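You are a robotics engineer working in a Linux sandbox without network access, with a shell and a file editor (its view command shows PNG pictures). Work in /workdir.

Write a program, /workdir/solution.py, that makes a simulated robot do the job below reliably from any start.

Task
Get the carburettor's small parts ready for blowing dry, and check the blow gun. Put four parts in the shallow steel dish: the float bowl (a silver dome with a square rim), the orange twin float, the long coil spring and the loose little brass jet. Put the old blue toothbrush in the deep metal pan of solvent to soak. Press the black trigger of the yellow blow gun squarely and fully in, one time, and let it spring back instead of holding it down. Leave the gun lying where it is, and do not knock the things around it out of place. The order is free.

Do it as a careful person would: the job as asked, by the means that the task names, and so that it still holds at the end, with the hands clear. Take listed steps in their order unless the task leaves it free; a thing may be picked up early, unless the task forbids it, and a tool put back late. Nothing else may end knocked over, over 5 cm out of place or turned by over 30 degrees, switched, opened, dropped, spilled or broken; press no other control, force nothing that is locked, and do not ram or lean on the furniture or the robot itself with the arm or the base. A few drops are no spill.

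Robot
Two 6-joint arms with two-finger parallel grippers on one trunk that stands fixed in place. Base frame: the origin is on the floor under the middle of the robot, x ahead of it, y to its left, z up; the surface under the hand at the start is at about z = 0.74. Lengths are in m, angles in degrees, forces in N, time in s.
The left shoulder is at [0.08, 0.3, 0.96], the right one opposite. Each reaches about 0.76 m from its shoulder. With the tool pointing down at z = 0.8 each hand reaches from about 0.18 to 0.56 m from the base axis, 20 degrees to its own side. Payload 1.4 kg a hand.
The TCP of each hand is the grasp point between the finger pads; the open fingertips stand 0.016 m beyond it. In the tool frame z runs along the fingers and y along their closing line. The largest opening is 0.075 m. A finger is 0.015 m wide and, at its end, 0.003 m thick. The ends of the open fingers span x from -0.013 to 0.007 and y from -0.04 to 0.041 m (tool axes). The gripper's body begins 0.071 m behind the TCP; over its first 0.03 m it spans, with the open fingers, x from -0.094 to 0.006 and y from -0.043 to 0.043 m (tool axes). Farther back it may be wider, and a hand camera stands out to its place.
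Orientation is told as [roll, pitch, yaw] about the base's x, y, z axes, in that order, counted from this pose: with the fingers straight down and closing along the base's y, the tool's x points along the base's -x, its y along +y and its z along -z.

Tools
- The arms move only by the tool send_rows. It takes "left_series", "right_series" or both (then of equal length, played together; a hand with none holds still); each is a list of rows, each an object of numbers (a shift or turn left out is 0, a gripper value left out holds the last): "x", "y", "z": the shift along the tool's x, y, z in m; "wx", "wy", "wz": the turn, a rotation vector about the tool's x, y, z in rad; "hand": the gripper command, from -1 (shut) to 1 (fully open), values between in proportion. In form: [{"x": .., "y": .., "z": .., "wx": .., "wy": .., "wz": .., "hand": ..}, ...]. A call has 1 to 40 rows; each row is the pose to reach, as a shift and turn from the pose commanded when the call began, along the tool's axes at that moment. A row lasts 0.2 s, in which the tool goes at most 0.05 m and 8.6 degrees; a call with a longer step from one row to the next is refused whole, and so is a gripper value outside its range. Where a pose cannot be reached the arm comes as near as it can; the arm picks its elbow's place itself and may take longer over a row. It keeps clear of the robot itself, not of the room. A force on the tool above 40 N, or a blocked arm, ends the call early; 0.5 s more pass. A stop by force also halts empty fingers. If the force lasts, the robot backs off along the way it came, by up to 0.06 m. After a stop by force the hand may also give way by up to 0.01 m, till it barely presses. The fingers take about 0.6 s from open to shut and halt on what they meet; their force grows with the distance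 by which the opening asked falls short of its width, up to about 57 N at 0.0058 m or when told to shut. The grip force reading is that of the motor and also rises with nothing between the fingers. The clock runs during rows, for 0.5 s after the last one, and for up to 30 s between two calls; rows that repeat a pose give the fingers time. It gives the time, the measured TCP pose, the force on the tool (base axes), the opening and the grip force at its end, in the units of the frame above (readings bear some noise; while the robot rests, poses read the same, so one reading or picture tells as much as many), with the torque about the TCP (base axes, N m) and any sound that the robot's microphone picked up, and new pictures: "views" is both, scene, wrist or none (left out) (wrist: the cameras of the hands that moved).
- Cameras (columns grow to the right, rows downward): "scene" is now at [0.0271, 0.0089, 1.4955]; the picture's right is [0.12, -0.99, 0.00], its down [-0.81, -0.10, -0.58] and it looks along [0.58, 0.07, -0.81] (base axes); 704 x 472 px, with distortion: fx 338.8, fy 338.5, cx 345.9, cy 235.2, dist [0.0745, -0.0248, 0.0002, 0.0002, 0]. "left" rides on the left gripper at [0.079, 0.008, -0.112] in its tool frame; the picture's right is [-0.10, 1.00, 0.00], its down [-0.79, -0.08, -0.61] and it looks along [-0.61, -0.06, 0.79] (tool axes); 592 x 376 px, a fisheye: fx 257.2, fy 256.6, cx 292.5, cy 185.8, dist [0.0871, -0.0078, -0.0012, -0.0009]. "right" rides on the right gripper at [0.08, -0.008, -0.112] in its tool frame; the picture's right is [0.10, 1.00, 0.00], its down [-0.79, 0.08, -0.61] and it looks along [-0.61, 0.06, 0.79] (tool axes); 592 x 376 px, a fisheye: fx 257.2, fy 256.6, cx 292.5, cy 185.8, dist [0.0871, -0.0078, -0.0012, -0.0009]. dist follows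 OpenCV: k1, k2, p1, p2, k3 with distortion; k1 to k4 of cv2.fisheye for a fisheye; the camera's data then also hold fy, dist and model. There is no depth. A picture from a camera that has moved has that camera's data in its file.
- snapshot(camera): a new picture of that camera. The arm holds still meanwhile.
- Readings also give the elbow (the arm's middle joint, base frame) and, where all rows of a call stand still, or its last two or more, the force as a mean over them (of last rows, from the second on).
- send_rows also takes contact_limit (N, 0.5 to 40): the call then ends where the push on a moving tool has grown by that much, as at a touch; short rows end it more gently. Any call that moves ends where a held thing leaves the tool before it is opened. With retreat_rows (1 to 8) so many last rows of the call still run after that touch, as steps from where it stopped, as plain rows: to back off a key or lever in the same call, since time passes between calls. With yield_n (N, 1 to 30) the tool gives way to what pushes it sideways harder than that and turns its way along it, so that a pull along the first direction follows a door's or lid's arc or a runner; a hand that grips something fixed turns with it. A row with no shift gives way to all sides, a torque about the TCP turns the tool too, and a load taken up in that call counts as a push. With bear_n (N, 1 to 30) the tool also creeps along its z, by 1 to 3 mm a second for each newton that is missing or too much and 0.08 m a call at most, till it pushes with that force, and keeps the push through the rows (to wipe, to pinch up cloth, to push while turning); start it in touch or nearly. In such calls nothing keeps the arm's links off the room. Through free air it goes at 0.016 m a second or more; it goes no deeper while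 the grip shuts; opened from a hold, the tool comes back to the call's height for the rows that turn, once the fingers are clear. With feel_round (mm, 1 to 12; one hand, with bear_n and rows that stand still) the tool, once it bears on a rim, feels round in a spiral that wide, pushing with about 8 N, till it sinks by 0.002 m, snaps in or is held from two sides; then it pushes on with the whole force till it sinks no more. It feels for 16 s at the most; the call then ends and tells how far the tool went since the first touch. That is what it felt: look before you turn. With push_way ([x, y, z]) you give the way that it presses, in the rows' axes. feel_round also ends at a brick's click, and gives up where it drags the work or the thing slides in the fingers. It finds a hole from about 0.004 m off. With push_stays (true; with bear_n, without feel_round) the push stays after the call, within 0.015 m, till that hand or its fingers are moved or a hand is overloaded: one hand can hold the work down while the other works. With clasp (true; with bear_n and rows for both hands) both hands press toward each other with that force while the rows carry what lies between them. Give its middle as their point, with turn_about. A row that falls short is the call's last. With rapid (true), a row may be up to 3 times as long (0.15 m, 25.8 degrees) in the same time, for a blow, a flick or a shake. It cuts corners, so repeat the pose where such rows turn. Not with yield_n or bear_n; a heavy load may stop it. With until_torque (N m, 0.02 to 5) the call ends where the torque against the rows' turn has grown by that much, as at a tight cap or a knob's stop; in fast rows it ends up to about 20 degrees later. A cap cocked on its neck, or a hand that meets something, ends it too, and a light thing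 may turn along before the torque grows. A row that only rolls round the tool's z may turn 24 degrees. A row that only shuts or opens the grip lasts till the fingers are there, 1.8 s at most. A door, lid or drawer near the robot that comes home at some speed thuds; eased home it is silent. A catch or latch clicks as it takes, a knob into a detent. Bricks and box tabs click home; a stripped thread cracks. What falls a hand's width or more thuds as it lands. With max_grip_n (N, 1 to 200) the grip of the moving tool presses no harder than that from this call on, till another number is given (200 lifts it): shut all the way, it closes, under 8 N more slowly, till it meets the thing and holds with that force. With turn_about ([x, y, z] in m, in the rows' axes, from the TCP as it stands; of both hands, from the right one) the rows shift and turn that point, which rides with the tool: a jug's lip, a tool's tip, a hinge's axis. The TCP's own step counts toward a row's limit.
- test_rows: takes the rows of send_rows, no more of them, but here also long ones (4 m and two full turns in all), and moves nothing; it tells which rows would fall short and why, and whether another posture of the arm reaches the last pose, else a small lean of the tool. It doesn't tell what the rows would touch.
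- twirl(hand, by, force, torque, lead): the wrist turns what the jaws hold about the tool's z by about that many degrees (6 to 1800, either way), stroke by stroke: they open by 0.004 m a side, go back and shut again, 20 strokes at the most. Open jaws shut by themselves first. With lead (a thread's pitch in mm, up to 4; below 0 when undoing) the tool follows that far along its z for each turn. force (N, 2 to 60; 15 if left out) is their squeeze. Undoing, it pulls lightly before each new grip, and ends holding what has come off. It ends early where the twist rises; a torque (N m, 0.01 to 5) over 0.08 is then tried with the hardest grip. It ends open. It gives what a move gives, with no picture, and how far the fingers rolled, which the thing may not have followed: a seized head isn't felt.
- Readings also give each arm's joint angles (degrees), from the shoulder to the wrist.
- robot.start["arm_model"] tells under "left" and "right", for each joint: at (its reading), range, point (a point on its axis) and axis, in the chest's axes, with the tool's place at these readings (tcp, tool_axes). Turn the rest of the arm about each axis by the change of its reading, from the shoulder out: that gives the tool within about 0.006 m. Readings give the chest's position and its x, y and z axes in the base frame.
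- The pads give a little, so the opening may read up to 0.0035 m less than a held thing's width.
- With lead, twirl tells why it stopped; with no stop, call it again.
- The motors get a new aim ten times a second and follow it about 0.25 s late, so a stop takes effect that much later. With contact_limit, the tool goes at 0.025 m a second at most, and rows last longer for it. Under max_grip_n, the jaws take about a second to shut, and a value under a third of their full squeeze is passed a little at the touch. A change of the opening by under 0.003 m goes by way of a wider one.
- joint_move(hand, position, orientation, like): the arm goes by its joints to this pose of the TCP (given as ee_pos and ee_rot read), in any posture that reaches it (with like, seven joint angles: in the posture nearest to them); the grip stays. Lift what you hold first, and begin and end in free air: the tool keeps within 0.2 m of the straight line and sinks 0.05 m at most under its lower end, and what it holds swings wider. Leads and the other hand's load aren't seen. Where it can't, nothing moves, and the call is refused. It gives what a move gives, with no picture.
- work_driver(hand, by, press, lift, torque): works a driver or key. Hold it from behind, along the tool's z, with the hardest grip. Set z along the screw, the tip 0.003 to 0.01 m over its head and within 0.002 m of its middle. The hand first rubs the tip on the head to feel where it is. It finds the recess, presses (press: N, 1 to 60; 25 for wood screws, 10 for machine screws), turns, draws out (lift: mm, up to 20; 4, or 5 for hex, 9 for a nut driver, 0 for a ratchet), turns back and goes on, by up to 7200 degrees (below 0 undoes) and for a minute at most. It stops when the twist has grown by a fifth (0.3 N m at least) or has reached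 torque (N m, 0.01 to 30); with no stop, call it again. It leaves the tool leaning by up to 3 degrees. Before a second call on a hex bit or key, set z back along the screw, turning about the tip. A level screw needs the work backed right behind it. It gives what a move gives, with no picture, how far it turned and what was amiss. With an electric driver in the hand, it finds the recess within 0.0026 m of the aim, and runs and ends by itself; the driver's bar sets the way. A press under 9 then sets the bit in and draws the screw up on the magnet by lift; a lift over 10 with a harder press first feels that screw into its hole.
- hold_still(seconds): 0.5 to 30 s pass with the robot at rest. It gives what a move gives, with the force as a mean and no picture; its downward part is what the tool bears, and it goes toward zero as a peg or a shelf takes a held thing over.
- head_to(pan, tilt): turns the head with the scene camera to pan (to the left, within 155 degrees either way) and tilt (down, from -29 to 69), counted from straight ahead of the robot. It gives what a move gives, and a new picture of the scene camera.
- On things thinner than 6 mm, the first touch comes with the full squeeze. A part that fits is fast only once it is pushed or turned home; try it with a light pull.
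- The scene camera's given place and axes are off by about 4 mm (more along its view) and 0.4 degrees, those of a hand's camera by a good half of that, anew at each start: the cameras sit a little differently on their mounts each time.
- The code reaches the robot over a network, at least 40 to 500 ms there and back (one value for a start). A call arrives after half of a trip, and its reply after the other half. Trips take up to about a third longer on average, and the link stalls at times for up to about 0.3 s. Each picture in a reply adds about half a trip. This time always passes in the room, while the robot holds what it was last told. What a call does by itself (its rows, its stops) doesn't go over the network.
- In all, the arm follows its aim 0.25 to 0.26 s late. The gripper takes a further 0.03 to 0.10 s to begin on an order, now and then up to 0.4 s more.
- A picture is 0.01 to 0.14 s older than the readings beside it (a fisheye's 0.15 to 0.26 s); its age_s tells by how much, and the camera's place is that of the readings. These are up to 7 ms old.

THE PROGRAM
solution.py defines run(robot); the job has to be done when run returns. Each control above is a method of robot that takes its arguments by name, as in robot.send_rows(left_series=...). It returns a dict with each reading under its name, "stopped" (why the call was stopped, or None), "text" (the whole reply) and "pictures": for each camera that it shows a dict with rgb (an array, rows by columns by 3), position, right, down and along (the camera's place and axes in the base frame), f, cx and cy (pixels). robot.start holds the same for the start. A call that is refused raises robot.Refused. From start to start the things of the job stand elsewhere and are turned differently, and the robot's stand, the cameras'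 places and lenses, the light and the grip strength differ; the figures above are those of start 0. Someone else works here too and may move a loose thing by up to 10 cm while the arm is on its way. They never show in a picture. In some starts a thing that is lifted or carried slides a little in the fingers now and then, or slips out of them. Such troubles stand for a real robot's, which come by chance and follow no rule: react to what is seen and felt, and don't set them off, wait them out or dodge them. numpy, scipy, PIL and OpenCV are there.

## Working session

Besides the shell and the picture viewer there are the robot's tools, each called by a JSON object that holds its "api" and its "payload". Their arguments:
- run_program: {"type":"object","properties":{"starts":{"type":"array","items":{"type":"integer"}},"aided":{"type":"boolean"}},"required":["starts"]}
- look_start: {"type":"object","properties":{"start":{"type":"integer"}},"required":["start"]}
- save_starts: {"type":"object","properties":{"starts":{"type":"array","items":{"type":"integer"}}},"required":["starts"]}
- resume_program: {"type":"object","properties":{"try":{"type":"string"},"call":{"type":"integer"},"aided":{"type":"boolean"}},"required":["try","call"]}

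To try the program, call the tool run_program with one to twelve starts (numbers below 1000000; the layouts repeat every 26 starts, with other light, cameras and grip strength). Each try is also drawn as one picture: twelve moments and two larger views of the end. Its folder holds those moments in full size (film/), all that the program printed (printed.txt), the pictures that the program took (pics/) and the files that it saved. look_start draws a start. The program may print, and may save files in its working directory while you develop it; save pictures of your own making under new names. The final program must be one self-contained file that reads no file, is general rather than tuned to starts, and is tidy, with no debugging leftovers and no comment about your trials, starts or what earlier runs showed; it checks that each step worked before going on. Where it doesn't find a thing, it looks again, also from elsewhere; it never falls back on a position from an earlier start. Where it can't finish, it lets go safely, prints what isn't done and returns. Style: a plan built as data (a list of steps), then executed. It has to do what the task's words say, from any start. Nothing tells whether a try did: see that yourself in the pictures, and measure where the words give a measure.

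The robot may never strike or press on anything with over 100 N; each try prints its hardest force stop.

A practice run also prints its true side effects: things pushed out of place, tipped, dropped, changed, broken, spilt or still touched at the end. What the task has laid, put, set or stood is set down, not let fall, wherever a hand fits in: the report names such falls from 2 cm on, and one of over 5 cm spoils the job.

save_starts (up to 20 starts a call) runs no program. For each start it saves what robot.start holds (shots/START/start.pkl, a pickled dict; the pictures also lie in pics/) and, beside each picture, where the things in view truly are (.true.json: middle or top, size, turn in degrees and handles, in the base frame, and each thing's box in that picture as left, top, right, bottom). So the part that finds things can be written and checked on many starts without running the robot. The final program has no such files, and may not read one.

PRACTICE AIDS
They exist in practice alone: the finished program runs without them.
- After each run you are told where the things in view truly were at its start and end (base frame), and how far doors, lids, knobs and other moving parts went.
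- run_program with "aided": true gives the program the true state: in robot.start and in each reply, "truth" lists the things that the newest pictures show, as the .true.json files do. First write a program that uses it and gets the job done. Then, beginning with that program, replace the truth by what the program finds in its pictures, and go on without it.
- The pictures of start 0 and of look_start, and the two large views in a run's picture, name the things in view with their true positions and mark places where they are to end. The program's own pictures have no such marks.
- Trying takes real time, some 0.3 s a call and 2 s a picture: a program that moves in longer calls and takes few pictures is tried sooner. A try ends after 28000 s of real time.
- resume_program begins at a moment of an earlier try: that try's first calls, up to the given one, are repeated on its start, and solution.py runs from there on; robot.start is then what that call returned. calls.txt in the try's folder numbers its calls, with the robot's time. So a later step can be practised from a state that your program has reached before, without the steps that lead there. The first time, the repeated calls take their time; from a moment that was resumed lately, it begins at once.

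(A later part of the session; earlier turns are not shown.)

```bash
cd /workdir; wc -l src/*.py; cat dev/mk.sh; cat dev/hook.py | head -80
```

```text
  143 src/a_base.py
  193 src/b_view.py
  315 src/c_plan.py
  184 src/d_arm.py
  242 src/e_find.py
  291 src/f_job.py
 1368 total
#!/bin/bash
# usage: mk.sh [hook.py [aided.py]]
cd /workdir; (cat src/[a-f]_*.py | grep -v '^from [a-f]_[a-z]* import \*' | python3 -c "
import sys,re
s=sys.stdin.read()
print(re.sub(r'\n+(# -{20,} )',r'\n\n\n\1',s).rstrip())"; for f in "$@"; do cat dev/$f; done) > solution.py; python3 -m py_compile solution.py


# ================= development hook
import pickle, time, traceback
from scipy.optimize import least_squares
_NAMES={'float bowl':'bowl','twin float':'float','slide spring':'spring','main jet':'jet','old toothbrush':'brush','steel parts dish':'dish','wash pan':'pan','blow gun':'gun','solvent bottle':'bottle'}
_LOG=[]; _VIEWS=[]; _TRUTH={}; _F=open('trace.txt','w')
def _say(*a): print(*a,file=_F,flush=True)
class _Proxy:
    def __init__(s,r): s.r=r; s.start=r.start; s.Refused=r.Refused; s.n=0
    def __getattr__(s,name):
        def f(**kw):
            r=getattr(s.r,name)(**kw); s.n+=1
            if r.get('truth'):
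                for t in r['truth']:
                    o=_TRUTH.get(t['name'])
                    if o and t['name']!='fallen leaf' and np.linalg.norm(np.subtract(o['centre'],t['centre']))>0.006: _say('TRUE',t['name'],o['centre'],o.get('yaw'),'->',t['centre'],t.get('yaw'),t.get('tilt'))
                    _TRUTH[t['name']]=t
            _LOG.append((name,kw,{k:v for k,v in r.items() if k!='pictures'}))
            if name=='send_rows':
                h='left' if 'left_series' in kw else 'right'
                extra=[l for l in r['text'].split('\n') if not l.startswith(('right_','left_','chest','clock','head '))]
                _say(f"  {s.n} t{r['clock']} {h[0]} n{len(kw[h+'_series'])} {r[h+'_ee_pos']} F{r[h+'_ft_force']} w{r[h+'_gripper_width']} {r[h+'_gripper_force']}",r['stopped'] or '',*extra)
            return r
        return f
def _wrap(cls,name,after=None,before=None):
    old=getattr(cls,name)
    def f(self,*a,**k):
        if before: before(self,*a,**k)
        r=old(self,*a,**k)
        if after: after(self,r,*a,**k)
        return r
    setattr(cls,name,f)
def _desc(g):
    x=-g.tool[:3,0]; y=g.tool[:3,1]
    return f"x{g.tool[0,3]*1000:.0f} a{np.degrees(np.arctan2(-y[0],y[1])):.0f}{np.degrees(g.askew):+.0f} l{np.degrees(np.arcsin(x[2])):.0f}"
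def _vinit(v,r,pic):
    v.truth=dict(_TRUTH); v.call=len(_LOG); v.where=[f.name for f in traceback.extract_stack() if f.name not in ('f','_vinit')][-4:]; v.tag=_TAG[0]; _VIEWS.append(v)
_TAG=['']
_wrap(View,'__init__',_vinit)
def _looked(a,v,b):
    v.matched=bool(a.sightings) and a.sightings[-1][1] is v.pose; v.side=a.side; v.tool=a.tool; v.mount=a.mount; v.width=a.width; v.held=a.grip and (a.grip.name,a.grip.tool)
    _say(f"  look {len(_VIEWS)-1} {bool(a.sightings) and a.sightings[-1][1] is v.pose} {np.round((a.tool-a.before)[:3,3]*1000,1)} {np.round(np.degrees(turn_of(a.tool[:3,:3]@a.before[:3,:3].T)),1)}")
_wrap(Arm,'look',_looked,lambda a,b:setattr(a,'before',a.tool))
_T=lambda t:t and f"{t.name} {np.round(t.xy,3)} {np.degrees(t.yaw):.0f} f{t.foot} s{t.score:.2f}"
_old_find=find
def find(view,old,others,dish=None):
    r=_old_find(view,old,others,dish); view.finds=getattr(view,'finds',[])+[(old.__dict__.copy(),[o.__dict__.copy() for o in others],bool(dish),r and r.__dict__.copy())]
    _say('FIND',_T(r) or 'NONE '+_T(old),r and np.round((r.xy-old.xy)*1000)); return r
_wrap(Job,'hints',lambda j,r,v,n:_say('HINTS',n,*map(_T,r)))
_old_attempt=attempt
_print=print
def print(*a,**k):
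    _print(*a,**k)
    if 'file' not in k: _say('PRINT',*a)
_wrap(Arm,'follow',lambda a,r,st,*x,**k:_say(f"      err {np.round((a.tool-a.poses_at(st[-1]))[:3,3]*1000,1)}"))
_wrap(Job,'best_grip',lambda j,r,n,*a:_say('GRIP',n,round(r[0],1),r[1] and r[1].side,r[2] and _desc(r[2])))
_old_carry=carry_out
def carry_out(job,step):
    _TAG[0]=step.things[0] if step.things else step.text
    t0=time.process_time(); _say('STEP',step.text); r=_old_carry(job,step); _say('END',r,f'cpu {time.process_time()-t0:.0f}'); return r
def _thing(t):
    n=_NAMES[t['name']]; xy=np.array(t['centre'][:2]); yaw=np.radians(t['yaw'])
    if n=='float': yaw+=np.pi; xy=xy-0.0037*np.array([np.cos(yaw),np.sin(yaw)])
    if n=='jet': yaw+=np.pi/2
    if n=='gun':
        yaw+=np.radians(91); xy=xy+about(2,yaw)[:2,:2]@[0.012,0.060]; yaw-=np.radians(16)
    return Thing(n,xy,yaw)
_old_run=run
def run(robot):
    try:
        p=_Proxy(robot); _old_run(p); View(p.snapshot(camera='scene')['pictures']['scene'])
    finally:
        pickle.dump(_LOG,open('log.pkl','wb'))
        pickle.dump([{**v.__dict__,'rgb':cv2.imencode('.png',v.rgb.astype(np.uint8))[1],'mask':cv2.imencode('.png',v.mask.astype(np.uint8))[1]} for v in _VIEWS],open('views.pkl','wb'))
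```

```bash
cd /workdir; cat src/a_base.py src/c_plan.py
```

```text
"""Put the carburettor's parts in the dish, soak the toothbrush and test the blow gun.

The head camera gives a map of the bench. Each hand picture is matched to the bench's grain in
that map, which tells where the hand truly is. Things are found by colour and outline, and grips
are chosen among many by reach and clearance. The job itself is the list PLAN at the end.
Lengths are in m; angles are in rad unless they are said to be degrees.
"""
from collections import namedtuple
from contextlib import suppress
from dataclasses import dataclass, replace
from functools import cache, partial
from itertools import product
from operator import attrgetter, itemgetter

import cv2
import numpy as np
from scipy.optimize import least_squares
from scipy.spatial.transform import Rotation

BENCH = 0.74  # the z of the bench's top
STAND_FRONT, STAND_TOP = 0.166, 0.852  # the x and z of the robot's own stand
UP = np.array([0.0, 0.0, 1.0])
DOWN = np.diag([-1.0, 1.0, -1.0])  # the tool's axes with the fingers straight down
SIGN = {"left": 1.0, "right": -1.0}
WIDEST = 0.075  # the jaws' largest opening

# Things as they lie, as blocks in their own axes; length and width are counted from the middle.
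Block = namedtuple("Block", "x y length width top bottom turn", defaults=(0, 0))
BLOCKS = {
    "bowl": [Block(0, 0, 0.0285, 0.0285, 0.003), Block(0, 0, 0.025, 0.025, 0.024),
             Block(0, 0, 0.013, 0.013, 0.038)],
    "float": [Block(0, 0.0143, 0.014, 0.0062, 0.017), Block(0, -0.0143, 0.014, 0.0062, 0.017),
              Block(0.0135, 0, 0.002, 0.013, 0.0105, 0.007), Block(0.018, 0, 0.0035, 0.0055, 0.012, 0.006)],
    "spring": [Block(0, 0, 0.036, 0.007, 0.015)],
    "jet": [Block(0.0045, 0, 0.0095, 0.0024, 0.006), Block(-0.009, 0, 0.0045, 0.0036, 0.007)],
    "brush": [Block(-0.036, 0, 0.035, 0.007, 0.009), Block(-0.083, 0, 0.012, 0.007, 0.009),
              Block(0.03, 0, 0.03, 0.0035, 0.009), Block(0.078, 0, 0.017, 0.006, 0.016)],
    "gun": [Block(0, 0, 0.048, 0.0125, 0.021), Block(0.045, -0.0215, 0.034, 0.0105, 0.021, turn=-1.29),
            Block(0.011, -0.0383, 0.03, 0.0027, 0.017, 0.003, 0.09),
            Block(0.0655, -0.094, 0.041, 0.002, 0.013, 0.008, -1.29), Block(-0.06, 0, 0.012, 0.006, 0.016, 0.004)],
}
# Round vessels: radius at the floor, radius at the rim, height.
TUBS = {"dish": (0.065, 0.073, 0.041), "pan": (0.086, 0.098, 0.101), "bottle": (0.036, 0.036, 0.195)}
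DISH_FLOOR = 0.014


class Trouble(Exception):
    """A step has not worked and may be tried again."""


# ---------------------------------------------------------------- poses

def about(axis, angle):
    """Rotation matrices about the x, y or z axis (0, 1, 2)."""
    angle = np.asarray(angle, float)
    i, j = (axis + 1) % 3, (axis + 2) % 3
    m = np.zeros(angle.shape + (3, 3))
    m[..., axis, axis] = 1
    m[..., i, i] = m[..., j, j] = np.cos(angle)
    m[..., j, i], m[..., i, j] = np.sin(angle), -np.sin(angle)
    return m


def turn(vector):
    return Rotation.from_rotvec(vector).as_matrix()


def turn_of(matrix):
    return Rotation.from_matrix(matrix).as_rotvec()


def pose(place, axes):
    """4 x 4 poses from places and rotation matrices."""
    place = np.asarray(place, float)
    m = np.zeros(np.broadcast_shapes(place.shape[:-1], axes.shape[:-2]) + (4, 4))
    m[..., :3, :3], m[..., :3, 3], m[..., 3, 3] = axes, place, 1
    return m


def shifted(poses, shift):
    return pose(poses[..., :3, 3] + shift, poses[..., :3, :3])


def carry(poses, points):
    """Points given in the axes of each pose, in the outer axes."""
    return points @ np.swapaxes(poses[..., :3, :3], -1, -2) + poses[..., None, :3, 3]


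def facing(yaw, lean):
    """Tool axes with a level closing line; with a lean over 0 the fingers point ahead."""
    return about(2, yaw) @ about(1, -np.asarray(lean)) @ DOWN


def combinations(*values):
    return [v.ravel() for v in np.meshgrid(*values, indexing="ij")]


@dataclass
class Thing:
    """A thing's place, turn and height over the bench; with a score of 0 they are only a guess."""
    name: str
    xy: np.ndarray
    yaw: float = 0.0
    foot: float = 0.0
    score: float = 0.0

    @property
    def pose(self):
        return pose([*self.xy, BENCH + self.foot], about(2, self.yaw))

    def holds(self, other, margin=0.0):
        """Whether this is a vessel with the other thing's middle inside its rim."""
        return self.name in TUBS and np.linalg.norm(other.xy - self.xy) < TUBS[self.name][1] + margin

    def distance(self, points):
        """How far points are from the thing's surface."""
        x, y, z = np.moveaxis((points - self.pose[:3, 3]) @ about(2, self.yaw), -1, 0)
        if self.name in TUBS:
            floor, rim, height = TUBS[self.name]
            r, flare = np.hypot(x, y) - floor, rim - floor
            t = np.clip((r * flare + z * height) / (flare ** 2 + height ** 2), 0, 1)
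            return np.hypot(r - t * flare, z - t * height) - 0.002
        least = np.inf
        for bx, by, length, width, height, _, angle in BLOCKS[self.name]:
            c, s = np.cos(angle), np.sin(angle)
            a = np.abs(c * (x - bx) + s * (y - by)) - length
            b = np.abs(c * (y - by) - s * (x - bx)) - width
            outside = np.sqrt(sum(np.maximum(d, 0) ** 2 for d in (a, b, z - height)))
            least = np.minimum(least, outside + np.minimum(np.maximum(np.maximum(a, b), z - height), 0))
        return least


def block_points(block, heights, inset=0.0, spacing=1.0):
    """Points round a block's sides at these heights."""
    halves = block.length - inset, block.width - inset
    a, b, z = combinations(*(np.linspace(-h, h, int(2 * h / spacing) + 2) for h in halves), heights)
    rim = (np.abs(a) == halves[0]) | (np.abs(b) == halves[1])
    return np.column_stack([a, b, z])[rim] @ about(2, block.turn).T + [block.x, block.y, 0]


@cache
def thing_points(name):
    return np.vstack([block_points(block, (0, block.top), spacing=0.009) for block in BLOCKS[name]])
from b_view import *

# ---------------------------------------------------------------- the arm's geometry

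UPPER, FORE, WRIST = 0.264, 0.2522, 0.074  # the links' lengths
KINK = np.radians(13.76)  # the elbow's angle when the arm is straight
HAND = np.array([0.044, 0.0, 0.1663])  # from the wrist to the TCP, in tool axes
LOWEST = np.radians([-100, -60, 30, -86, 8, -115])
HIGHEST = np.radians([100, 110, 170, 86, 172, 115])


def shoulder(side):
    return np.array([0.06, 0.3 * SIGN[side], 0.96])


def forward(side, joints):
    """The tool's poses at these joint angles."""
    s = SIGN[side]
    a, b, c, d, e, f = np.moveaxis(joints, -1, 0)
    links = ((UPPER, b), (FORE, b + c - KINK), (WRIST, b + c + d))
    r = 0.02 + sum(length * np.sin(angle) for length, angle in links)
    z = sum(length * np.cos(angle) for length, angle in links)
    axes = (about(2, -s * a) @ about(1, b + c + d - np.pi) @ about(0, s * (e - np.pi / 2))
            @ about(2, s * f) @ DOWN)
    return pose(shoulder(side) + np.stack([r * np.cos(a), -s * r * np.sin(a), z], -1) + axes @ HAND, axes)


def inverse(side, poses):
    """The joint angles of these poses; out of reach, the elbow comes out straight."""
    s, axes = SIGN[side], poses[..., :3, :3]
    x, y, z = np.moveaxis(poses[..., :3, 3] - axes @ HAND - shoulder(side), -1, 0)
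    heading = np.arctan2(y, x)
    m = about(2, -heading) @ axes @ DOWN
    pitch = np.arctan2(m[..., 0, 2], m[..., 2, 2])
    r, z = np.hypot(x, y) - 0.02 + WRIST * np.sin(pitch), z + WRIST * np.cos(pitch)
    bend = np.arccos(np.clip((r * r + z * z - UPPER ** 2 - FORE ** 2) / (2 * UPPER * FORE), -1, 1))
    b = np.arctan2(r, z) - np.arctan2(FORE * np.sin(bend), UPPER + FORE * np.cos(bend))
    return np.stack([-s * heading, b, bend + KINK, pitch + np.pi - b - bend - KINK,
                     np.pi / 2 - s * np.arcsin(np.clip(m[..., 1, 2], -1, 1)),
                     s * np.arctan2(m[..., 1, 0], m[..., 1, 1])], -1)


def strain(joints):
    """A cost that grows near the joints' limits and is infinite beyond them."""
    room = np.degrees(np.minimum(joints - LOWEST, HIGHEST - joints))
    near = np.maximum(1 - room / [10, 10, 25, 10, 15, 10], 0)
    return np.where(room.min(-1) < 0, np.inf, 3 * (near ** 2).sum(-1))


@cache
def hand_balls(opening):
    """The fingers, the gripper's body and the camera as balls (x, y, z, radius) in tool axes."""
    balls = []
    for z in np.linspace(0.016, -0.061, 12):
        heel = finger_heel(z)
        thick = np.interp(-z, [-0.016, 0, 0.03, 0.06], [0.003, 0.007, 0.018, 0.035])
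        for side, (x, y) in product((-1, 1), ((0.006, 0), (0.006, thick), (heel, 0), (heel, thick),
                                              (heel / 2, thick))):
            balls.append((x, side * (opening / 2 + y), z, 0))
    half = max(0.056, opening / 2 + 0.038) - 0.016
    balls += [(x, y, -0.076, 0.019) for x in np.linspace(-0.079, -0.009, 4) for y in np.linspace(-half, half, 6)]
    balls += [(-0.044, 0, z, r) for z, r in ((-0.115, 0.036), (-0.15, 0.04), (-0.19, 0.05))]
    balls += [(x, 0, -0.12, 0.012) for x in (0.01, 0.03, 0.05)] + [(0.086, 0, -0.121, 0.022)]
    return np.array(balls)


def clearance(poses, balls, things, bench=True):
    """For each pose, the least gap between the balls and the things, the stand and the bench.

    With bench false, the points that have no radius may touch the bench.
    """
    points = carry(poses, balls[:, :3])
    ahead, above = points[..., 0] - STAND_FRONT, points[..., 2] - STAND_TOP
    gap = np.hypot(np.maximum(ahead, 0), np.maximum(above, 0)) - 0.004
    gap = np.minimum(gap, np.where((balls[:, 3] > 0) | bench, points[..., 2] - BENCH, np.inf))
    for thing in things:
        gap = np.minimum(gap, thing.distance(points))
    return (gap - balls[:, 3]).min(-1)


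def crowding(gap, wanted, least):
    """A cost that grows as a gap shrinks under the wanted one and is infinite under the least."""
    return np.where(gap < least, np.inf, 4 * np.maximum((wanted - gap) / (wanted - least), 0) ** 2)


def cheapest(costs, further, batch=120, batches=40):
    """The index and cost of the best choice; further(indices) adds the costs that take long."""
    best, order = (None, np.inf), np.argsort(costs)
    for k in range(0, min(len(order), batch * batches), batch):
        some = order[k:k + batch]
        some = some[costs[some] < best[1]]
        if not len(some):
            break
        total = costs[some] + further(some)
        if total.min() < best[1]:
            best = (some[total.argmin()], total.min())
    return best


# ---------------------------------------------------------------- choosing grips and places

@dataclass
class Grip:
    """A way to hold a thing: the tool's pose in the thing's axes, and the jaws' widths.

    The hand may come askew by an angle; the jaws then turn the thing straight as they shut.
    """
    name: str
    tool: np.ndarray
    askew: float
    width: float
    opening: float
    cost: float

    @property
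    def taking(self):
        middle = carry(self.tool, PAD)[0]
        return pose(middle, about(2, self.askew)) @ shifted(self.tool, -middle)

    @property
    def balls(self):
        """The held thing as balls in tool axes."""
        return np.pad(carry(np.linalg.inv(self.tool), thing_points(self.name)), ((0, 0), (0, 1)))

    def resembles(self, other):
        apart = np.abs(self.taking - other.taking)
        return apart[:3, :3].max() < 0.25 and apart[:3, 3].max() < 0.008

    def thing_at(self, tool, foot=0.0):
        """The thing as it would lie if let go with the tool in this pose."""
        place = tool @ np.linalg.inv(self.tool)
        return Thing(self.name, place[:2, 3], np.arctan2(place[1, 0], place[0, 0]), foot)


# Ways to hold: place along the thing, turn in degrees, most askew, width, opening, fingertips' height, cost.
HOLDS = {
    "bowl": [(0, a, 12, 0.052, WIDEST, 0.008, 0) for a in (0, 90)]
            + [(0, a, 0, 0.064, WIDEST, 0.008, 6) for a in (45, 135)],
    "float": [(0, 0, 24, 0.041, 0.062, 0.003, 0), (0, 0, 0, 0.041, 0.053, 0.004, 2),
              (0.004, 90, 12, 0.03, 0.058, 0.002, 3)],
    "spring": [(x, 0, 36, 0.0146, opening, 0.0, abs(x) * 60 + (0.036 - opening) * 100)
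               for x in (0, -0.012, 0.012, -0.024, 0.024) for opening in (0.036, 0.027)],
    "jet": [(-0.0075, 0, 48, 0.007, 0.026, -0.002, 0), (-0.0075, 0, 36, 0.007, 0.017, -0.002, 1.5),
            (0, 90, 0, 0.028, 0.042, -0.002, 8)],
    "brush": [(x, 0, 48, 0.014 if x < 0 else 0.007, 0.036, -0.001, cost)
              for x, cost in ((-0.072, 0.5), (-0.06, 0.1), (-0.048, 0), (-0.03, 0), (-0.012, 0.1),
                              (0.015, 1.5), (0.05, 3))],
    "gun": [(-0.005, 0, 0, 0.053, WIDEST, 0.004, 0), (-0.005, 0, 0, 0.053, 0.066, 0.007, 2)],
}
LEANS = np.radians([-30, -20, -10, 0, 10, 20, 30, 35, 40, 44, 48])
PAD = np.array([[-0.003, 0, 0.01]])
FINGERTIP = np.array([[-0.006, 0, 0.016], [0.006, 0, 0.016]])
SQUEEZE_LINE = -0.0148  # midway between the gun's back and its trigger
RELEASE = 0.008  # how far the jaws open to let go
HOVER = 0.055  # how high over a grip the hand first looks
WAY_UP = np.outer([0, 0.022, 0.045], UP)


@cache
def grips(name):
    """All the grips that are considered for a thing."""
    found = []
    for (x, angle, most, width, opening, height, cost), half_turn, lean in product(HOLDS[name], (0, 180), LEANS):
        axes = facing(np.radians(angle + half_turn), lean)
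        place = np.array([x, SQUEEZE_LINE if name == "gun" else 0, 0]) - axes @ PAD[0]
        place[2] = height + 0.016 * np.cos(lean) + 0.006 * abs(np.sin(lean))
        for askew in np.radians(np.arange(-most, most + 1, 12)):
            # Fingers that both lean and come askew can ride up over a low thing.
            awkward = 2 * (lean - 0.25) ** 2 + 3 * abs(askew) + 7 * askew ** 2 + 60 * max(abs(askew * lean) - 0.2, 0)
            wide = min(opening + 0.03 * np.tan(abs(askew)), WIDEST)
            found.append(Grip(name, pose(place, axes), askew, width, wide, cost + awkward))
    return found


def hand_costs(arm, tools, opening, others):
    """The cost of bringing the hand straight down to each of these poses."""
    ways = shifted(tools[:, None], np.outer([0, 0.025, HOVER], UP))
    costs = strain(arm.joints_for(ways)).max(-1)
    able = np.isfinite(costs)
    if able.any():
        gap = clearance(ways[able], hand_balls(opening), others, bench=False).min(-1)
        costs[able] += 1.5 * crowding(gap, 0.018, -0.003) + 3 * crowding(gap, 0.003, -0.003)
    return costs


def taking_cost(arm, grip, thing, others, litter):
    """The cost of this grip; the thing needs room to turn straight, and the fingertips are to miss litter."""
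    tool = thing.pose @ grip.taking
    cost = grip.cost + hand_costs(arm, tool[None], grip.opening, others)[0]
    if np.isinf(cost) or (grip.askew and clearance(tool, grip.balls, others, bench=False) < 0.003):
        return np.inf
    across = np.linspace(-0.53, 0.53, 9) * grip.opening
    swept = carry(tool, np.vstack([FINGERTIP + [0, y, 0] for y in across]))
    to_litter = np.linalg.norm(swept[:, None] - litter, axis=2).min(initial=1)
    return cost + 3 * crowding(to_litter, 0.013, -0.001)


def best_grip(arms, thing, others, litter, tried, way_for):
    """The cost, arm and grip that serve best both to take a thing and for the way_for(arm, grip) after.

    Grips like those that were already tried on the thing cost more.
    """
    litter = litter[thing.distance(litter) < 0.05]
    tried = [grip for grip in tried if grip.name == thing.name]
    choices = [(taking_cost(arm, grip, thing, others, litter) + sum(map(grip.resembles, tried)) ** 2, arm, grip)
               for arm, grip in product(arms, grips(thing.name))]
    best, onward = (np.inf, None, None), {}
    for cost, arm, grip in sorted(choices, key=itemgetter(0)):
        if cost >= best[0] or (len(onward) > 24 and cost + min(onward.values()) > best[0] and best[0] < 9):
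            break
        hold = (arm, grip.tool.tobytes())
        if hold not in onward:
            onward[hold] = way_for(arm, grip)[0]
        best = min(best, (cost + onward[hold], arm, grip), key=itemgetter(0))
    return best


def dish_places(name, dish, others):
    """Poses of a part on the dish's floor, with costs; it is to leave room for the next one."""

    def room(points):
        to_wall = TUBS["dish"][0] - np.linalg.norm(points[..., :2] - dish.xy, axis=-1)
        return np.min([to_wall, *(thing.distance(points) for thing in others if thing.foot)], axis=0)

    spots = grid(dish.xy - 0.055, dish.xy + 0.055, 0.005, DISH_FLOOR).reshape(-1, 3)
    places = pose(spots[room(spots) > 0.004, None], about(2, np.radians(np.arange(0, 360, 15)))).reshape(-1, 4, 4)
    outline = thing_points(name)
    gap = room(carry(places, outline[outline[:, 2] == 0])).min(-1)
    places, gap = places[gap > 0], gap[gap > 0]
    to_part = Thing(name, np.zeros(2), foot=-BENCH).distance(carry(np.linalg.inv(places), spots[::3]))
    left = np.minimum(room(spots[::3]), to_part).max(-1)
    return places, crowding(gap, 0.006, 0) + 200 * (left.max(initial=0) - left)


def way_into_dish(places, cost, others, arm, grip):
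    """The best of these places for a held part: cost, and tool poses from there up and out."""
    outline = thing_points(grip.name)
    tools, costs = [], []
    for tip, drop in product(np.radians([0] if grip.name == "bowl" else [0, -15, 15, -30, 30]), (0, 0.008, 0.016)):
        tipped = grip.tool @ pose([0, 0, 0], about(1, tip))
        heights = carry(tipped @ np.linalg.inv(grip.tool), outline)[:, 2]
        lowest = min(heights.min(), carry(tipped, FINGERTIP)[:, 2].min() + 0.001)
        tools.append(places @ shifted(tipped, (drop - lowest) * UP))
        costs.append(cost + 400 * (drop + heights.mean() - lowest - outline[:, 2].mean()))
    ways = shifted(np.concatenate(tools)[:, None], WAY_UP)
    balls = hand_balls(grip.width + RELEASE)
    best, cost = cheapest(
        np.concatenate(costs) + strain(arm.joints_for(ways[:, ::2])).max(-1),
        lambda k: crowding(clearance(ways[k, 0], balls, others, bench=False), 0.009, 0.001))
    return cost, None if best is None else ways[best]


def brush_rests(pan):
    """Poses of the brush with its head on the pan's floor and its handle at the rim, with costs."""
    slope, heading, roll = combinations(np.radians([31, 35, 40, 46, 53]), np.radians(np.arange(0, 360, 10)),
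                                        np.radians(np.arange(-120, 121, 12)))
    _, rim, height = TUBS["pan"]
    out = np.minimum(height / np.tan(slope) + 0.008 / np.sin(slope) - rim + 0.004, 0.073)
    head = np.column_stack([out * np.cos(heading), out * np.sin(heading), 0 * out]) + [*pan.xy, BENCH + 0.006]
    axes = about(2, heading) @ about(1, slope) @ about(0, roll)
    return pose(head - axes @ [0.095, 0, 0.006], axes), (np.degrees(slope) - 31) / 6 + 0.25 * roll ** 2


def way_into_pan(pan, others, arm, grip):
    """The best rest in the pan for the held brush: cost, and tool poses from there up and out."""
    rests, cost = brush_rests(pan)
    back = shoulder(arm.side) * [1, 1, 0] - [*pan.xy, 0]
    back /= np.linalg.norm(back)
    rise = np.outer([0, 0.03, 0.06, 0.09, 0.115], UP) + np.outer([0, 0, 0.003, 0.008, 0.015], back)
    ways = shifted((rests @ grip.tool)[:, None], rise)
    cost = cost + strain(arm.joints_for(ways[:, ::4])).max(-1)
    # The fingertips are to stay out of the solvent.
    cost += 100 * np.maximum(BENCH + 0.062 - carry(ways[:, 0], FINGERTIP)[..., 2].mean(-1), 0)
    balls = hand_balls(grip.width + RELEASE)

    def tightness(k):
        return (crowding(clearance(ways[k, :2], balls, others).min(-1), 0.016, 0.004)
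                + crowding(clearance(ways[k, 1:], grip.balls, [pan]).min(-1), 0.004, -0.001))

    best, cost = cheapest(cost, tightness, 40, 12)
    return cost, None if best is None else ways[best]


def lookout(arm, xy, heading, things):
    """The cost and the tool's pose of the best stand from which this hand's camera sees a spot."""
    yaw, lean, far = combinations(np.radians(np.arange(-90, 91, 15)), LEANS, [0.9, 1, 1.15, 1.4])
    axes = facing(yaw, lean)
    sight = arm.mount[:3, 3] + np.outer(0.25 * far, [-0.39, 0, 0.92])
    poses = pose([*xy, BENCH] - np.einsum("nij,nj->ni", axes, sight), axes)
    cost = strain(arm.joints_for(poses)) + (yaw - heading) ** 2 + 2 * (lean + 0.3) ** 2 + 4 * np.abs(far - 1)
    best, cost = cheapest(cost, lambda k: crowding(clearance(poses[k], hand_balls(WIDEST), things), 0.06, 0.025))
    return cost, None if best is None else poses[best]


def regrip_places(arms, thing, others, way_for, is_bare):
    """Poses on bare bench near a thing, and what it would cost to take it from each and on its way."""
    steps = np.arange(-0.24, 0.25, 0.04)
    x, y, yaw = combinations(steps, steps, np.radians(np.arange(0, 360, 15)))
    places = pose(np.column_stack([x, y, 0 * x]) + thing.pose[:3, 3], about(2, yaw))
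    points = carry(places, thing_points(thing.name))
    free = is_bare(points).all(-1) & (np.min([other.distance(points).min(-1) for other in others], axis=0) > 0.03)
    places, costs = places[free], np.full(free.sum(), np.inf)
    for arm in arms:
        options = [(grip.cost + way_for(arm, grip)[0], grip)
                   for grip in grips(thing.name) if not grip.askew and grip.cost < 1.2]
        for cost, grip in sorted(options, key=itemgetter(0))[:12]:
            if np.isfinite(cost):
                costs = np.minimum(costs, cost + hand_costs(arm, places @ grip.tool, grip.opening, others))
    return places, costs + 6 * np.hypot(x, y)[free]


def way_onto_bench(places, onward, others, arm, grip):
    """The best of these places for a held thing: cost, and tool poses from there up."""
    best, cost = cheapest(onward, lambda k: hand_costs(arm, places[k] @ grip.tool, grip.width + RELEASE, others))
    return cost, None if best is None else shifted(places[best] @ grip.tool, WAY_UP)
```

```bash
cd /workdir; cat src/d_arm.py src/f_job.py
```

```text
from b_view import *
from c_plan import *

# ---------------------------------------------------------------- moving an arm

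# How far friction keeps each joint behind its command while its angle rises or falls.
LAG_RISING = np.radians([0.3, 0.65, 0.25, 0.3, 0.3, 0.25])
LAG_FALLING = np.radians([0.25, 0.75, 0.55, 0.4, 0.3, 0.35])
# The share of each joint's remaining miss that the next move makes up for.
MADE_UP = np.array([0.45, 0.8, 0.8, 0.8, 0.6, 0.8])
RAISES = np.radians([0, 2, 4, 7, 11, 16, 24, 34])
GRIP_FORCE = 20


def jaws(width):
    """A row that only sets the jaws."""
    return {"hand": float(np.clip(2 * width / WIDEST - 1, -1, 1))}


class Arm:
    """One arm. Poses are in the bench map; the joints' offsets and a shift lead there from the readings."""

    def __init__(self, robot, side):
        self.robot, self.side, self.reply = robot, side, robot.start
        self.command, self.lead, self.amiss = self.reading, np.zeros(6), np.zeros(6)
        self.offsets, self.shift, self.sightings = np.zeros(6), np.zeros(3), []
        self.open_views = [View(robot.start["pictures"][side])]
        self.mount = self.given_mount = np.linalg.inv(self.reading) @ self.open_views[0].pose
        self.grip = self.taken_at = None

    @property
    def reading(self):
        axes = Rotation.from_euler("xyz", self.reply[f"{self.side}_ee_rot"], degrees=True).as_matrix()
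        return pose(self.reply[f"{self.side}_ee_pos"], axes @ DOWN)

    @property
    def width(self):
        return self.reply[f"{self.side}_gripper_width"]

    @property
    def joints(self):
        return inverse(self.side, self.reading)

    @property
    def tool(self):
        return self.poses_at(self.joints)

    @property
    def balls(self):
        return np.vstack([hand_balls(self.width), *([self.grip.balls] if self.grip else [])])

    def poses_at(self, joints):
        return shifted(forward(self.side, joints + self.offsets), self.shift)

    def joints_for(self, poses):
        return inverse(self.side, shifted(poses, -self.shift)) - self.offsets

    def send(self, rows, goal=None, **options):
        """Send rows, which lead to the goal if they move the arm, and check the stop and the load."""
        self.reply = self.robot.send_rows(**{f"{self.side}_series": rows}, **options)
        stopped = self.reply["stopped"]
        if stopped or (goal is not None and "out of reach" in self.reply["text"]):
            self.command, self.lead, self.amiss = self.reading, np.zeros(6), np.zeros(6)
        elif goal is not None:
            self.command = goal
        if stopped and self.grip:
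            # Empty fingers take a while to shut.
            self.reply = self.robot.hold_still(seconds=5)
        if self.grip and self.width < max(0.002, self.grip.width / 4):
            name, self.grip = self.grip.name, None
            raise Trouble(f"the {name} is not in the fingers")
        if stopped:
            raise Trouble(f"the {self.side} arm was stopped: {stopped}")

    def path(self, stations, pace):
        """Joint angles for each row, from the first station through the others, with a pause at each."""
        rows = [stations[0]]
        for station in stations[1:]:
            poses = forward(self.side, np.linspace(rows[-1], station, 11))
            shifts = np.linalg.norm(np.diff(poses[:, :3, 3], axis=0), axis=1)
            turns = np.linalg.norm(turn_of((np.linalg.inv(poses[:-1]) @ poses[1:])[:, :3, :3]), axis=1)
            count = int(10 * max(shifts.max() / 0.04, turns.max() / 0.12) / pace) + 2
            rows += [*np.linspace(rows[-1], station, count)[1:], station]
        return np.array(rows)

    def follow(self, stations, pace, to_touch=False):
        """Move through joint angles; the command leads by the joints' lag and by what was last amiss."""
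        path = self.path([self.joints, *stations], pace)
        commands = []
        for before, joints in zip(path, [*path[1:], path[-1]]):
            self.lead = np.clip(self.lead + np.clip(8 * (joints - before), -0.012, 0.012), -LAG_FALLING, LAG_RISING)
            commands.append(joints + self.lead + self.amiss)
        # If the arm was held back, its last command lies more than a row away.
        catching_up = self.path([inverse(self.side, self.command), commands[0]], 1)[1:-2]
        poses = forward(self.side, np.vstack([catching_up, commands]))
        for some in np.split(poses, range(40, len(poses), 40)):
            steps = np.linalg.inv(self.command) @ some
            rows = np.hstack([steps[:, :3, 3], turn_of(steps[:, :3, :3])]).tolist()
            self.send([dict(zip(("x", "y", "z", "wx", "wy", "wz"), row)) for row in rows], some[-1])
        if not to_touch:
            short = inverse(self.side, self.command) - self.joints - self.lead - self.amiss
            self.amiss += MADE_UP * np.clip(short, -0.015, 0.015)

    def move(self, *poses, to_touch=False):
        """Go slowly through poses near by."""
        self.follow(self.joints_for(np.array(poses)), 0.3, to_touch)

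    def rise(self, height):
        self.move(shifted(self.tool, height * UP))

    def height_over(self, goal):
        return (self.tool - goal)[2, 3]

    def descend(self, goal):
        """Line up over the goal and come straight down to it; the fingertips may touch there."""
        above = shifted(goal, 0.018 * UP)
        for _ in range(3):
            self.move(above)
            if np.linalg.norm((self.tool - above)[:2, 3]) < 0.002:
                break
        self.move(shifted(goal, 0.006 * UP))
        self.move(goal, to_touch=True)
        if self.height_over(goal) > 0.01:
            self.move(above)
            raise Trouble("the fingers have come down on something")
        if self.height_over(goal) > 0.003:
            self.move(shifted(goal, -0.003 * UP), to_touch=True)

    def travel(self, goal, things):
        """Swing to the goal, with the shoulder raised as far as the things on the way ask."""
        first, last = self.joints, self.joints_for(goal)
        margin, pace = (0.016, 0.55) if self.grip else (0.03, 0.9)
        best = (-np.inf, None)
        for raises in sorted(product(RAISES, RAISES), key=sum):
            stations = [*([first, last] - np.outer(raises, np.eye(6)[1])), last]
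            poses = self.poses_at(self.path([first, *stations], 0.3))
            gap, places = clearance(poses, self.balls, things), poses[:, :3, 3]
            at_ends = gap[[0, -1]] + 0.2 * np.linalg.norm(places[:, None] - places[[0, -1]], axis=2) - 0.003
            spare = (gap - np.minimum(at_ends.min(1), margin)).min()
            best = max(best, (spare, stations), key=itemgetter(0))
            if spare > 0:
                break
        self.follow(best[1], pace)

    def open(self, width):
        """Let go, or make ready to grip."""
        self.grip = None
        if abs(self.width - width) > 0.001:
            self.send([jaws(width)] * 2, max_grip_n=200)

    def close(self, grip):
        self.grip, self.taken_at = grip, self.tool
        self.send([jaws(0)] * 3, max_grip_n=GRIP_FORCE)
        self.grip = replace(grip, width=self.width)

    def look(self, bench):
        """Take a picture with the hand's camera, and learn from it where the hand is."""
        view = View(self.robot.snapshot(camera=self.side)["pictures"][self.side])
        if self.width > WIDEST - 0.0006 and len(self.open_views) < 4:
            self.open_views.append(view)
            self.mount = fit_mount(self.open_views, self.given_mount)
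        balls = hand_balls(self.width)
        fingers = [balls[(balls[:, 3] == 0) & (balls[:, 1] * side >= 0)] for side in (-1, 1)]
        body = np.column_stack(combinations([0.006, -0.03], [-0.045, 0.045], [-0.06, -0.11]))
        for part in (*fingers, body, *([self.grip.balls] if self.grip else [])):
            blot(view.mask, view.pixels(part[:, :3], self.mount), 5)
        view.pose = self.tool @ self.mount
        if bench.match(view, self.tool[:3, 3]):
            self.sightings.append((self.joints, view.pose))
            self.fit_errors()
        return view

    def fit_errors(self):
        """Fit the offsets and the shift to all the poses in which the camera was, the last foremost."""
        joints, cameras = map(np.array, zip(*self.sightings))
        to_tools = self.mount @ np.linalg.inv(cameras)
        weights = np.append(np.full(len(joints) - 1, len(joints) ** -0.5), 3)[:, None]

        def misses(errors):
            self.offsets, self.shift = 0.03 * errors[:6], 0.005 * errors[6:]
            miss = to_tools @ self.poses_at(joints)
            return np.append(weights * np.hstack([miss[:, :3, 3] / 0.001, turn_of(miss[:, :3, :3]) / 0.005]), errors)

        misses(least_squares(misses, np.zeros(9)).x)
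from d_arm import *
from e_find import *

# ---------------------------------------------------------------- the job

PARKED = np.radians([-36, -6, 105, 78, 90, 0])
SEARCH_SPOTS = [np.array([x, side * y]) for y, x, side in product((0.13, 0.33), (0.25, 0.38, 0.52, 0.68), (-1, 1))]


class Job:
    """What the robot knows of the bench, and the skills of which the plan is made."""

    def __init__(self, robot):
        self.robot = robot
        self.arms = [Arm(robot, side) for side in SIGN]
        self.bench, self.litter, self.things = None, np.zeros((0, 3)), {}
        self.tried, self.oddly_gripped, self.not_set_down = [], set(), set()

    def others(self, but=None):
        return [thing for thing in self.things.values() if thing.name != but]

    def park(self, but=None):
        for arm in self.arms:
            if arm is not but and np.abs(arm.joints - PARKED).max() > 0.1:
                arm.travel(arm.poses_at(PARKED), self.others())

    # Looking

    def overview(self):
        """A picture from the head, with the hands and forearms masked."""
        view = View(self.robot.snapshot(camera="scene")["pictures"]["scene"])
        for arm in self.arms:
            forearm = np.linspace(carry(arm.tool, -HAND[None])[0], arm.reply[f"{arm.side}_elbow"], 8)
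            for point, radius in zip([*carry(arm.tool, arm.balls[:, :3]), *forearm], [*arm.balls[:, 3], *[0.04] * 8]):
                margin = view.focal[0] * max(radius, 0.006) / np.linalg.norm(point - view.eye)
                blot(view.mask, view.pixels(point[None]), int(margin))
        return view

    def hints(self, view, name):
        """Where a head picture suggests that a thing lies; the spring's coils are too fine for it."""
        found = Search(view, name, self.others(name)).candidates(WORK_LOW, WORK_HIGH) if name != "spring" else []
        return [thing for thing in found if thing.score > HINT]

    def survey(self):
        """Map the bench with the head camera, and find the things; the hands seek the small ones."""
        self.park()
        self.robot.head_to(pan=0, tilt=60)
        view = self.overview()
        self.bench = BenchMap(view)
        unsure = {}
        for name in NAMES:
            hints = self.hints(view, name)
            if hints and hints[0].score > SURE:
                self.things[name] = hints[0]
            elif name != "bottle":
                unsure[name] = hints
        for name, hints in unsure.items():
            self.scour(name, hints)
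        self.litter = litter_spots(view, self.others())

    def seek(self, guess, heading=0.0, dish=None):
        """Hold a hand's camera over a thing's guessed place, and tell whether it is found near there."""
        stands = [(*lookout(arm, guess.xy, heading, self.others()), arm) for arm in self.arms]
        _, goal, arm = min(stands, key=itemgetter(0))
        if goal is None:
            return False
        self.park(but=arm)
        arm.travel(goal, self.others())
        arm.open(WIDEST)
        found = find(arm.look(self.bench), guess, self.others(guess.name), dish)
        if found:
            self.note(found)
        return bool(found)

    def scour(self, name, hints):
        """Seek a thing at the hints, and then all over the bench."""
        return any(self.seek(Thing(name, xy)) for xy in [*(hint.xy for hint in hints), *SEARCH_SPOTS])

    def locate(self, name):
        """Give a thing as it lies; if that is not known, look near its last place first."""
        if not self.bench:
            raise Trouble("the bench is not mapped")
        old, dish, pan = map(self.things.get, (name, "dish", "pan"))
        if old and old.score:
            return old
        if old and name == "brush" and pan.holds(old, NEAR):
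            self.park()
            if brush_soaks(self.overview(), pan):
                self.things[name] = Thing(name, pan.xy, score=SURE)
                return self.things[name]
        if old and name in BLOCKS:
            dish = dish if LOOKS[name].least_in_dish and dish.holds(old, 0.05) else None
            if any(self.seek(old, heading, dish) for heading in (0, 1.2, -1.2)):
                return self.things[name]
        self.park()
        hints = self.hints(self.overview(), name)
        if hints and name in TUBS and hints[0].score > 1:
            self.note(hints[0])
        elif not self.scour(name, hints):
            raise Trouble(f"the {name} is not to be seen")
        return self.things[name]

    def lies_in(self, name, vessel):
        return self.locate(vessel).holds(self.locate(name))

    def note(self, new):
        """Remember where a thing lies now; what it holds has moved with it."""
        old = self.things.get(new.name, new)
        for inside in filter(old.holds, self.others(new.name)):
            inside.xy = inside.xy + new.xy - old.xy
        self.things[new.name] = new

    def recheck(self, view, name):
        """Find a thing again in a new picture, and tell whether it lies about as was thought."""
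        old = self.things[name]
        new = find(view, old, self.others(name), self.things["dish"] if old.foot else None)
        self.note(new or replace(old, score=0))
        if not new:
            raise Trouble(f"the {name} is not where it was")
        return np.linalg.norm(new.xy - old.xy) < 0.012 and abs(new.yaw - old.yaw) < 0.2

    # Handling

    def best_grip(self, name, destination):
        return best_grip(self.arms, self.things[name], self.others(name), self.litter, self.tried, destination(name))

    def approach(self, name, destination):
        """Bring open fingers down round a thing, with a look at each stage."""
        for _ in range(5):
            _, arm, grip = self.best_grip(name, destination)
            if not grip:
                self.things[name].score = 0
                raise Trouble(f"no hand can take the {name} as it lies")
            self.park(but=arm)
            arm.travel(shifted(self.things[name].pose @ grip.taking, HOVER * UP), self.others())
            arm.open(WIDEST)
            if not self.recheck(arm.look(self.bench), name):
                continue
            arm.open(grip.opening)
            arm.move(shifted(self.things[name].pose @ grip.taking, 0.025 * UP))
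            if self.recheck(arm.look(self.bench), name):
                self.things[name].score = 0
                self.tried.append(grip)
                arm.descend(self.things[name].pose @ grip.taking)
                return arm, grip
            arm.rise(0.03)
        raise Trouble(f"the {name} does not stay in one place")

    def transfer(self, name, destination, vessel=None):
        """Pick a thing up and set it down at the foot of the way that destination(name)(arm, grip) gives."""
        arm, grip = self.approach(name, destination)
        del self.things[name]
        try:
            arm.close(grip)
            if not grip.width / 2 < arm.width < grip.width + 0.006 and name not in self.oddly_gripped:
                self.oddly_gripped.add(name)
                arm.open(grip.opening)
                raise Trouble(f"the {name} sits oddly in the fingers")
            self.not_set_down.add(name)
            arm.rise(0.04)
            self.set_down(arm, self.bring_over(arm, destination, vessel), DISH_FLOOR * (vessel == "dish"))
        finally:
            self.things.setdefault(name, grip.thing_at(arm.tool))

    def bring_over(self, arm, destination, vessel):
        """Carry the load to the top of its way down, and give that way for the vessel as it stands then."""
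        for _ in range(4):
            way = destination(arm.grip.name)(arm, arm.grip)[1]
            if way is None:
                break
            arm.travel(way[-1], self.others())
            view = arm.look(self.bench)
            if not vessel:
                return way
            before = self.things[vessel].xy
            if self.recheck(view if vessel == "dish" else self.overview(), vessel):
                return shifted(way, [*(self.things[vessel].xy - before), 0])
        raise Trouble(f"there is no way to set the {arm.grip.name} down")

    def set_down(self, arm, way, foot=0.0):
        """From the top of a way, lower the load, let it go and come up again."""
        grip = arm.grip
        arm.move(*way[-2:0:-1])
        arm.move(shifted(way[0], 0.011 * UP))
        self.things[grip.name] = grip.thing_at(way[0], foot)
        self.not_set_down.discard(grip.name)
        if arm.height_over(way[0]) < 0.024:
            with suppress(Trouble):
                arm.move(way[0], to_touch=True)
        arm.open(arm.width + RELEASE)
        arm.move(*way[1:])

    def into_dish(self, name):
        others = self.others(name)
        return partial(way_into_dish, *dish_places(name, self.things["dish"], others), others)

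    def into_pan(self, name):
        return partial(way_into_pan, self.things["pan"], self.others(name))

    def lay_handier(self, name, destination, bearable):
        """If a thing lies awkwardly for its way, first lay it down where it is easier to take."""
        direct = self.best_grip(name, destination)[0]
        if direct > bearable:
            others = self.others(name)
            places = regrip_places(self.arms, self.things[name], others, destination(name), self.bench.is_bare)
            onto_bench = partial(way_onto_bench, *places, others)
            if self.best_grip(name, lambda _: onto_bench)[0] < direct - 1:
                self.transfer(name, lambda _: onto_bench)
                self.locate(name)

    def put(self, name, vessel):
        """Put a thing in a vessel, and see that it lies there."""
        destination, bearable = {"dish": (self.into_dish, 18), "pan": (self.into_pan, 6)}[vessel]
        if not self.lies_in(name, vessel):
            self.lay_handier(name, destination, bearable)
            self.transfer(name, destination, vessel)
        elif vessel == "dish" and name in self.not_set_down:
            # A part that slipped into the dish gets its proper place, if it is plain to see and safe to take.
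            self.not_set_down.discard(name)
            if self.things[name].score > 1 and self.best_grip(name, destination)[0] < bearable:
                self.transfer(name, destination, vessel)
        if not self.lies_in(name, vessel):
            raise Trouble(f"the {name} is not in the {vessel}")

    def press_trigger(self, name):
        """Squeeze the trigger against the handle, so that the gun stays put, and let go in the same call."""
        self.locate(name)
        arm, _ = self.approach(name, lambda _: lambda arm, grip: (0, None))
        with suppress(Trouble):
            arm.send([jaws(0.06), jaws(0.037), jaws(WIDEST)], max_grip_n=30)
        if "click" not in arm.reply["text"]:
            raise Trouble("the trigger did not click")

    def free_hands(self):
        """Put back what a hand still holds, and lift the hands off the bench."""
        for arm in self.arms:
            if arm.grip:
                way = shifted(arm.taken_at, WAY_UP)
                arm.travel(way[-1], self.others(arm.grip.name))
                with suppress(Trouble):
                    self.set_down(arm, way)
            if arm.tool[2, 3] < BENCH + 0.05:
                arm.open(arm.width + 0.02)
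                arm.rise(HOVER)


@dataclass
class Step:
    text: str
    skill: object
    things: tuple = ()


PLAN = [
    Step("look the bench over", Job.survey),
    Step("press the blow gun's trigger once", Job.press_trigger, ("gun",)),
    Step("put the toothbrush in the solvent", Job.put, ("brush", "pan")),
    Step("put the float bowl in the dish", Job.put, ("bowl", "dish")),
    Step("put the twin float in the dish", Job.put, ("float", "dish")),
    Step("put the spring in the dish", Job.put, ("spring", "dish")),
    Step("put the jet in the dish", Job.put, ("jet", "dish")),
    Step("take the hands clear", Job.park),
]
AFTER_EACH_ATTEMPT = Step("free the hands", Job.free_hands)
ATTEMPTS = 6


def attempt(job, step):
    """Try a step once, and tell whether it worked."""
    try:
        step.skill(job, *step.things)
    except (Trouble, job.robot.Refused, ValueError, cv2.error) as trouble:
        print(f"While trying to {step.text}: {trouble}.")
        return False
    return True


def carry_out(job, step):
    """Try a step till it works, leaving the hands empty and raised each time."""
    for _ in range(ATTEMPTS):
        done = attempt(job, step)
        any(attempt(job, AFTER_EACH_ATTEMPT) for _ in range(ATTEMPTS))
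        if done:
            return True
    return False


def run(robot):
    job = Job(robot)
    undone = [step.text for step in PLAN if not carry_out(job, step)]
    print(f"Not done: {'; '.join(undone)}." if undone else "All done.")
```

View /workdir/runs/021_start154/film.png

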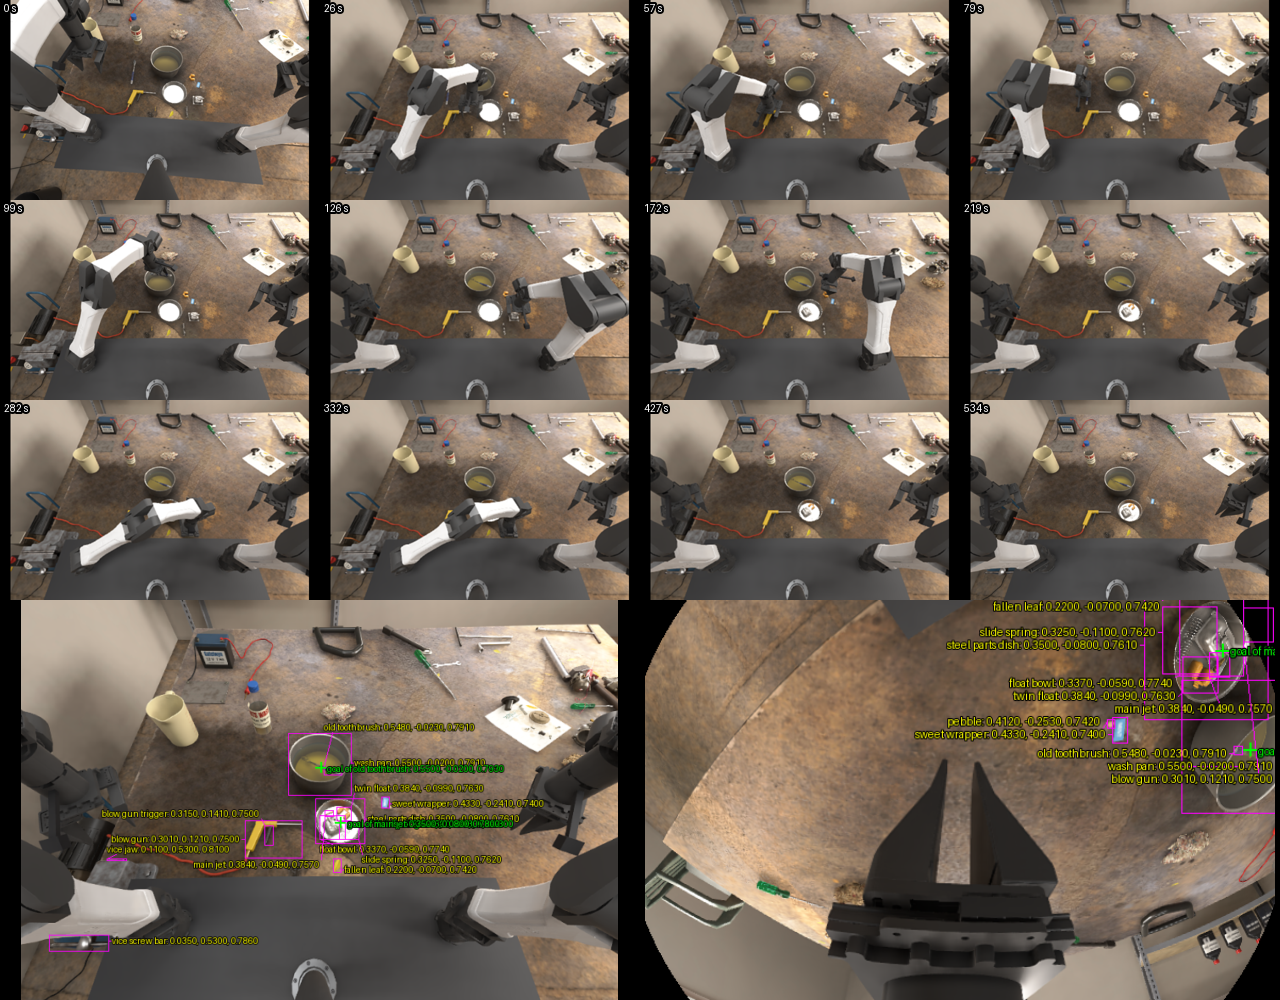

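```bash
cd /workdir; sed -n 105,200p runs/021_start154/calls.txt | cut -c1-220; ls runs/021_start154/film; dev/mk.sh hook.py
```

```text
105 281.4 s send_rows
106 282.2 s send_rows
107 282.3 s snapshot
108 285.0 s send_rows
109 285.8 s send_rows
110 286.6 s send_rows
111 287.4 s send_rows
112 288.1 s send_rows
113 288.9 s send_rows
114 297.6 s send_rows
115 298.6 s send_rows
116 302.4 s send_rows
117 302.4 s snapshot
118 315.5 s send_rows
119 324.1 s send_rows
120 324.8 s send_rows
121 326.0 s send_rows
122 326.1 s snapshot
123 328.7 s send_rows
124 330.1 s send_rows
125 330.1 s snapshot
126 332.4 s send_rows
127 333.5 s send_rows
128 334.3 s send_rows
129 335.1 s send_rows
130 335.9 s send_rows
131 337.0 s send_rows
132 339.0 s send_rows
133 347.6 s send_rows
134 348.4 s send_rows
135 352.2 s send_rows
136 352.2 s snapshot
137 366.0 s send_rows
138 374.6 s send_rows
139 375.4 s send_rows
140 376.6 s send_rows
141 376.6 s snapshot
142 379.4 s send_rows
143 381.0 s send_rows
144 381.1 s snapshot
145 384.0 s send_rows
146 385.2 s send_rows
147 386.4 s send_rows
148 388.6 s send_rows
149 390.3 s send_rows
150 399.0 s send_rows
151 400.4 s send_rows
152 400.4 s snapshot
153 402.9 s send_rows
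154 404.1 s send_rows
155 405.3 s send_rows
156 406.5 s send_rows
157 408.4 s send_rows
158 412.4 s send_rows
159 413.8 s send_rows
160 413.9 s snapshot
161 427.1 s send_rows
162 435.7 s send_rows
163 435.8 s snapshot
164 438.3 s send_rows
165 439.5 s send_rows
166 439.6 s snapshot
167 441.5 s send_rows
168 442.2 s send_rows
169 443.0 s send_rows
170 443.8 s send_rows
171 444.6 s send_rows
172 445.4 s send_rows
173 446.5 s send_rows
174 448.5 s send_rows
175 457.1 s send_rows
176 462.1 s send_rows
177 462.2 s snapshot
178 474.9 s send_rows
179 480.5 s send_rows
180 482.1 s send_rows
181 482.2 s snapshot
182 484.5 s send_rows
183 486.1 s send_rows
184 486.1 s snapshot
185 489.0 s send_rows
186 490.2 s send_rows
187 491.3 s send_rows
188 493.9 s send_rows
189 495.7 s send_rows
190 503.8 s send_rows
191 503.9 s snapshot
192 506.4 s send_rows
193 507.6 s send_rows
194 508.8 s send_rows
195 510.0 s send_rows
196 511.9 s send_rows
197 519.0 s send_rows
198 525.1 s send_rows
199 525.2 s snapshot
200 533.6 s send_rows
00_0s.png
01_26s.png
02_57s.png
03_79s.png
04_99s.png
05_126s.png
06_172s.png
07_219s.png
08_282s.png
09_332s.png
10_427s.png
11_534s.png
```

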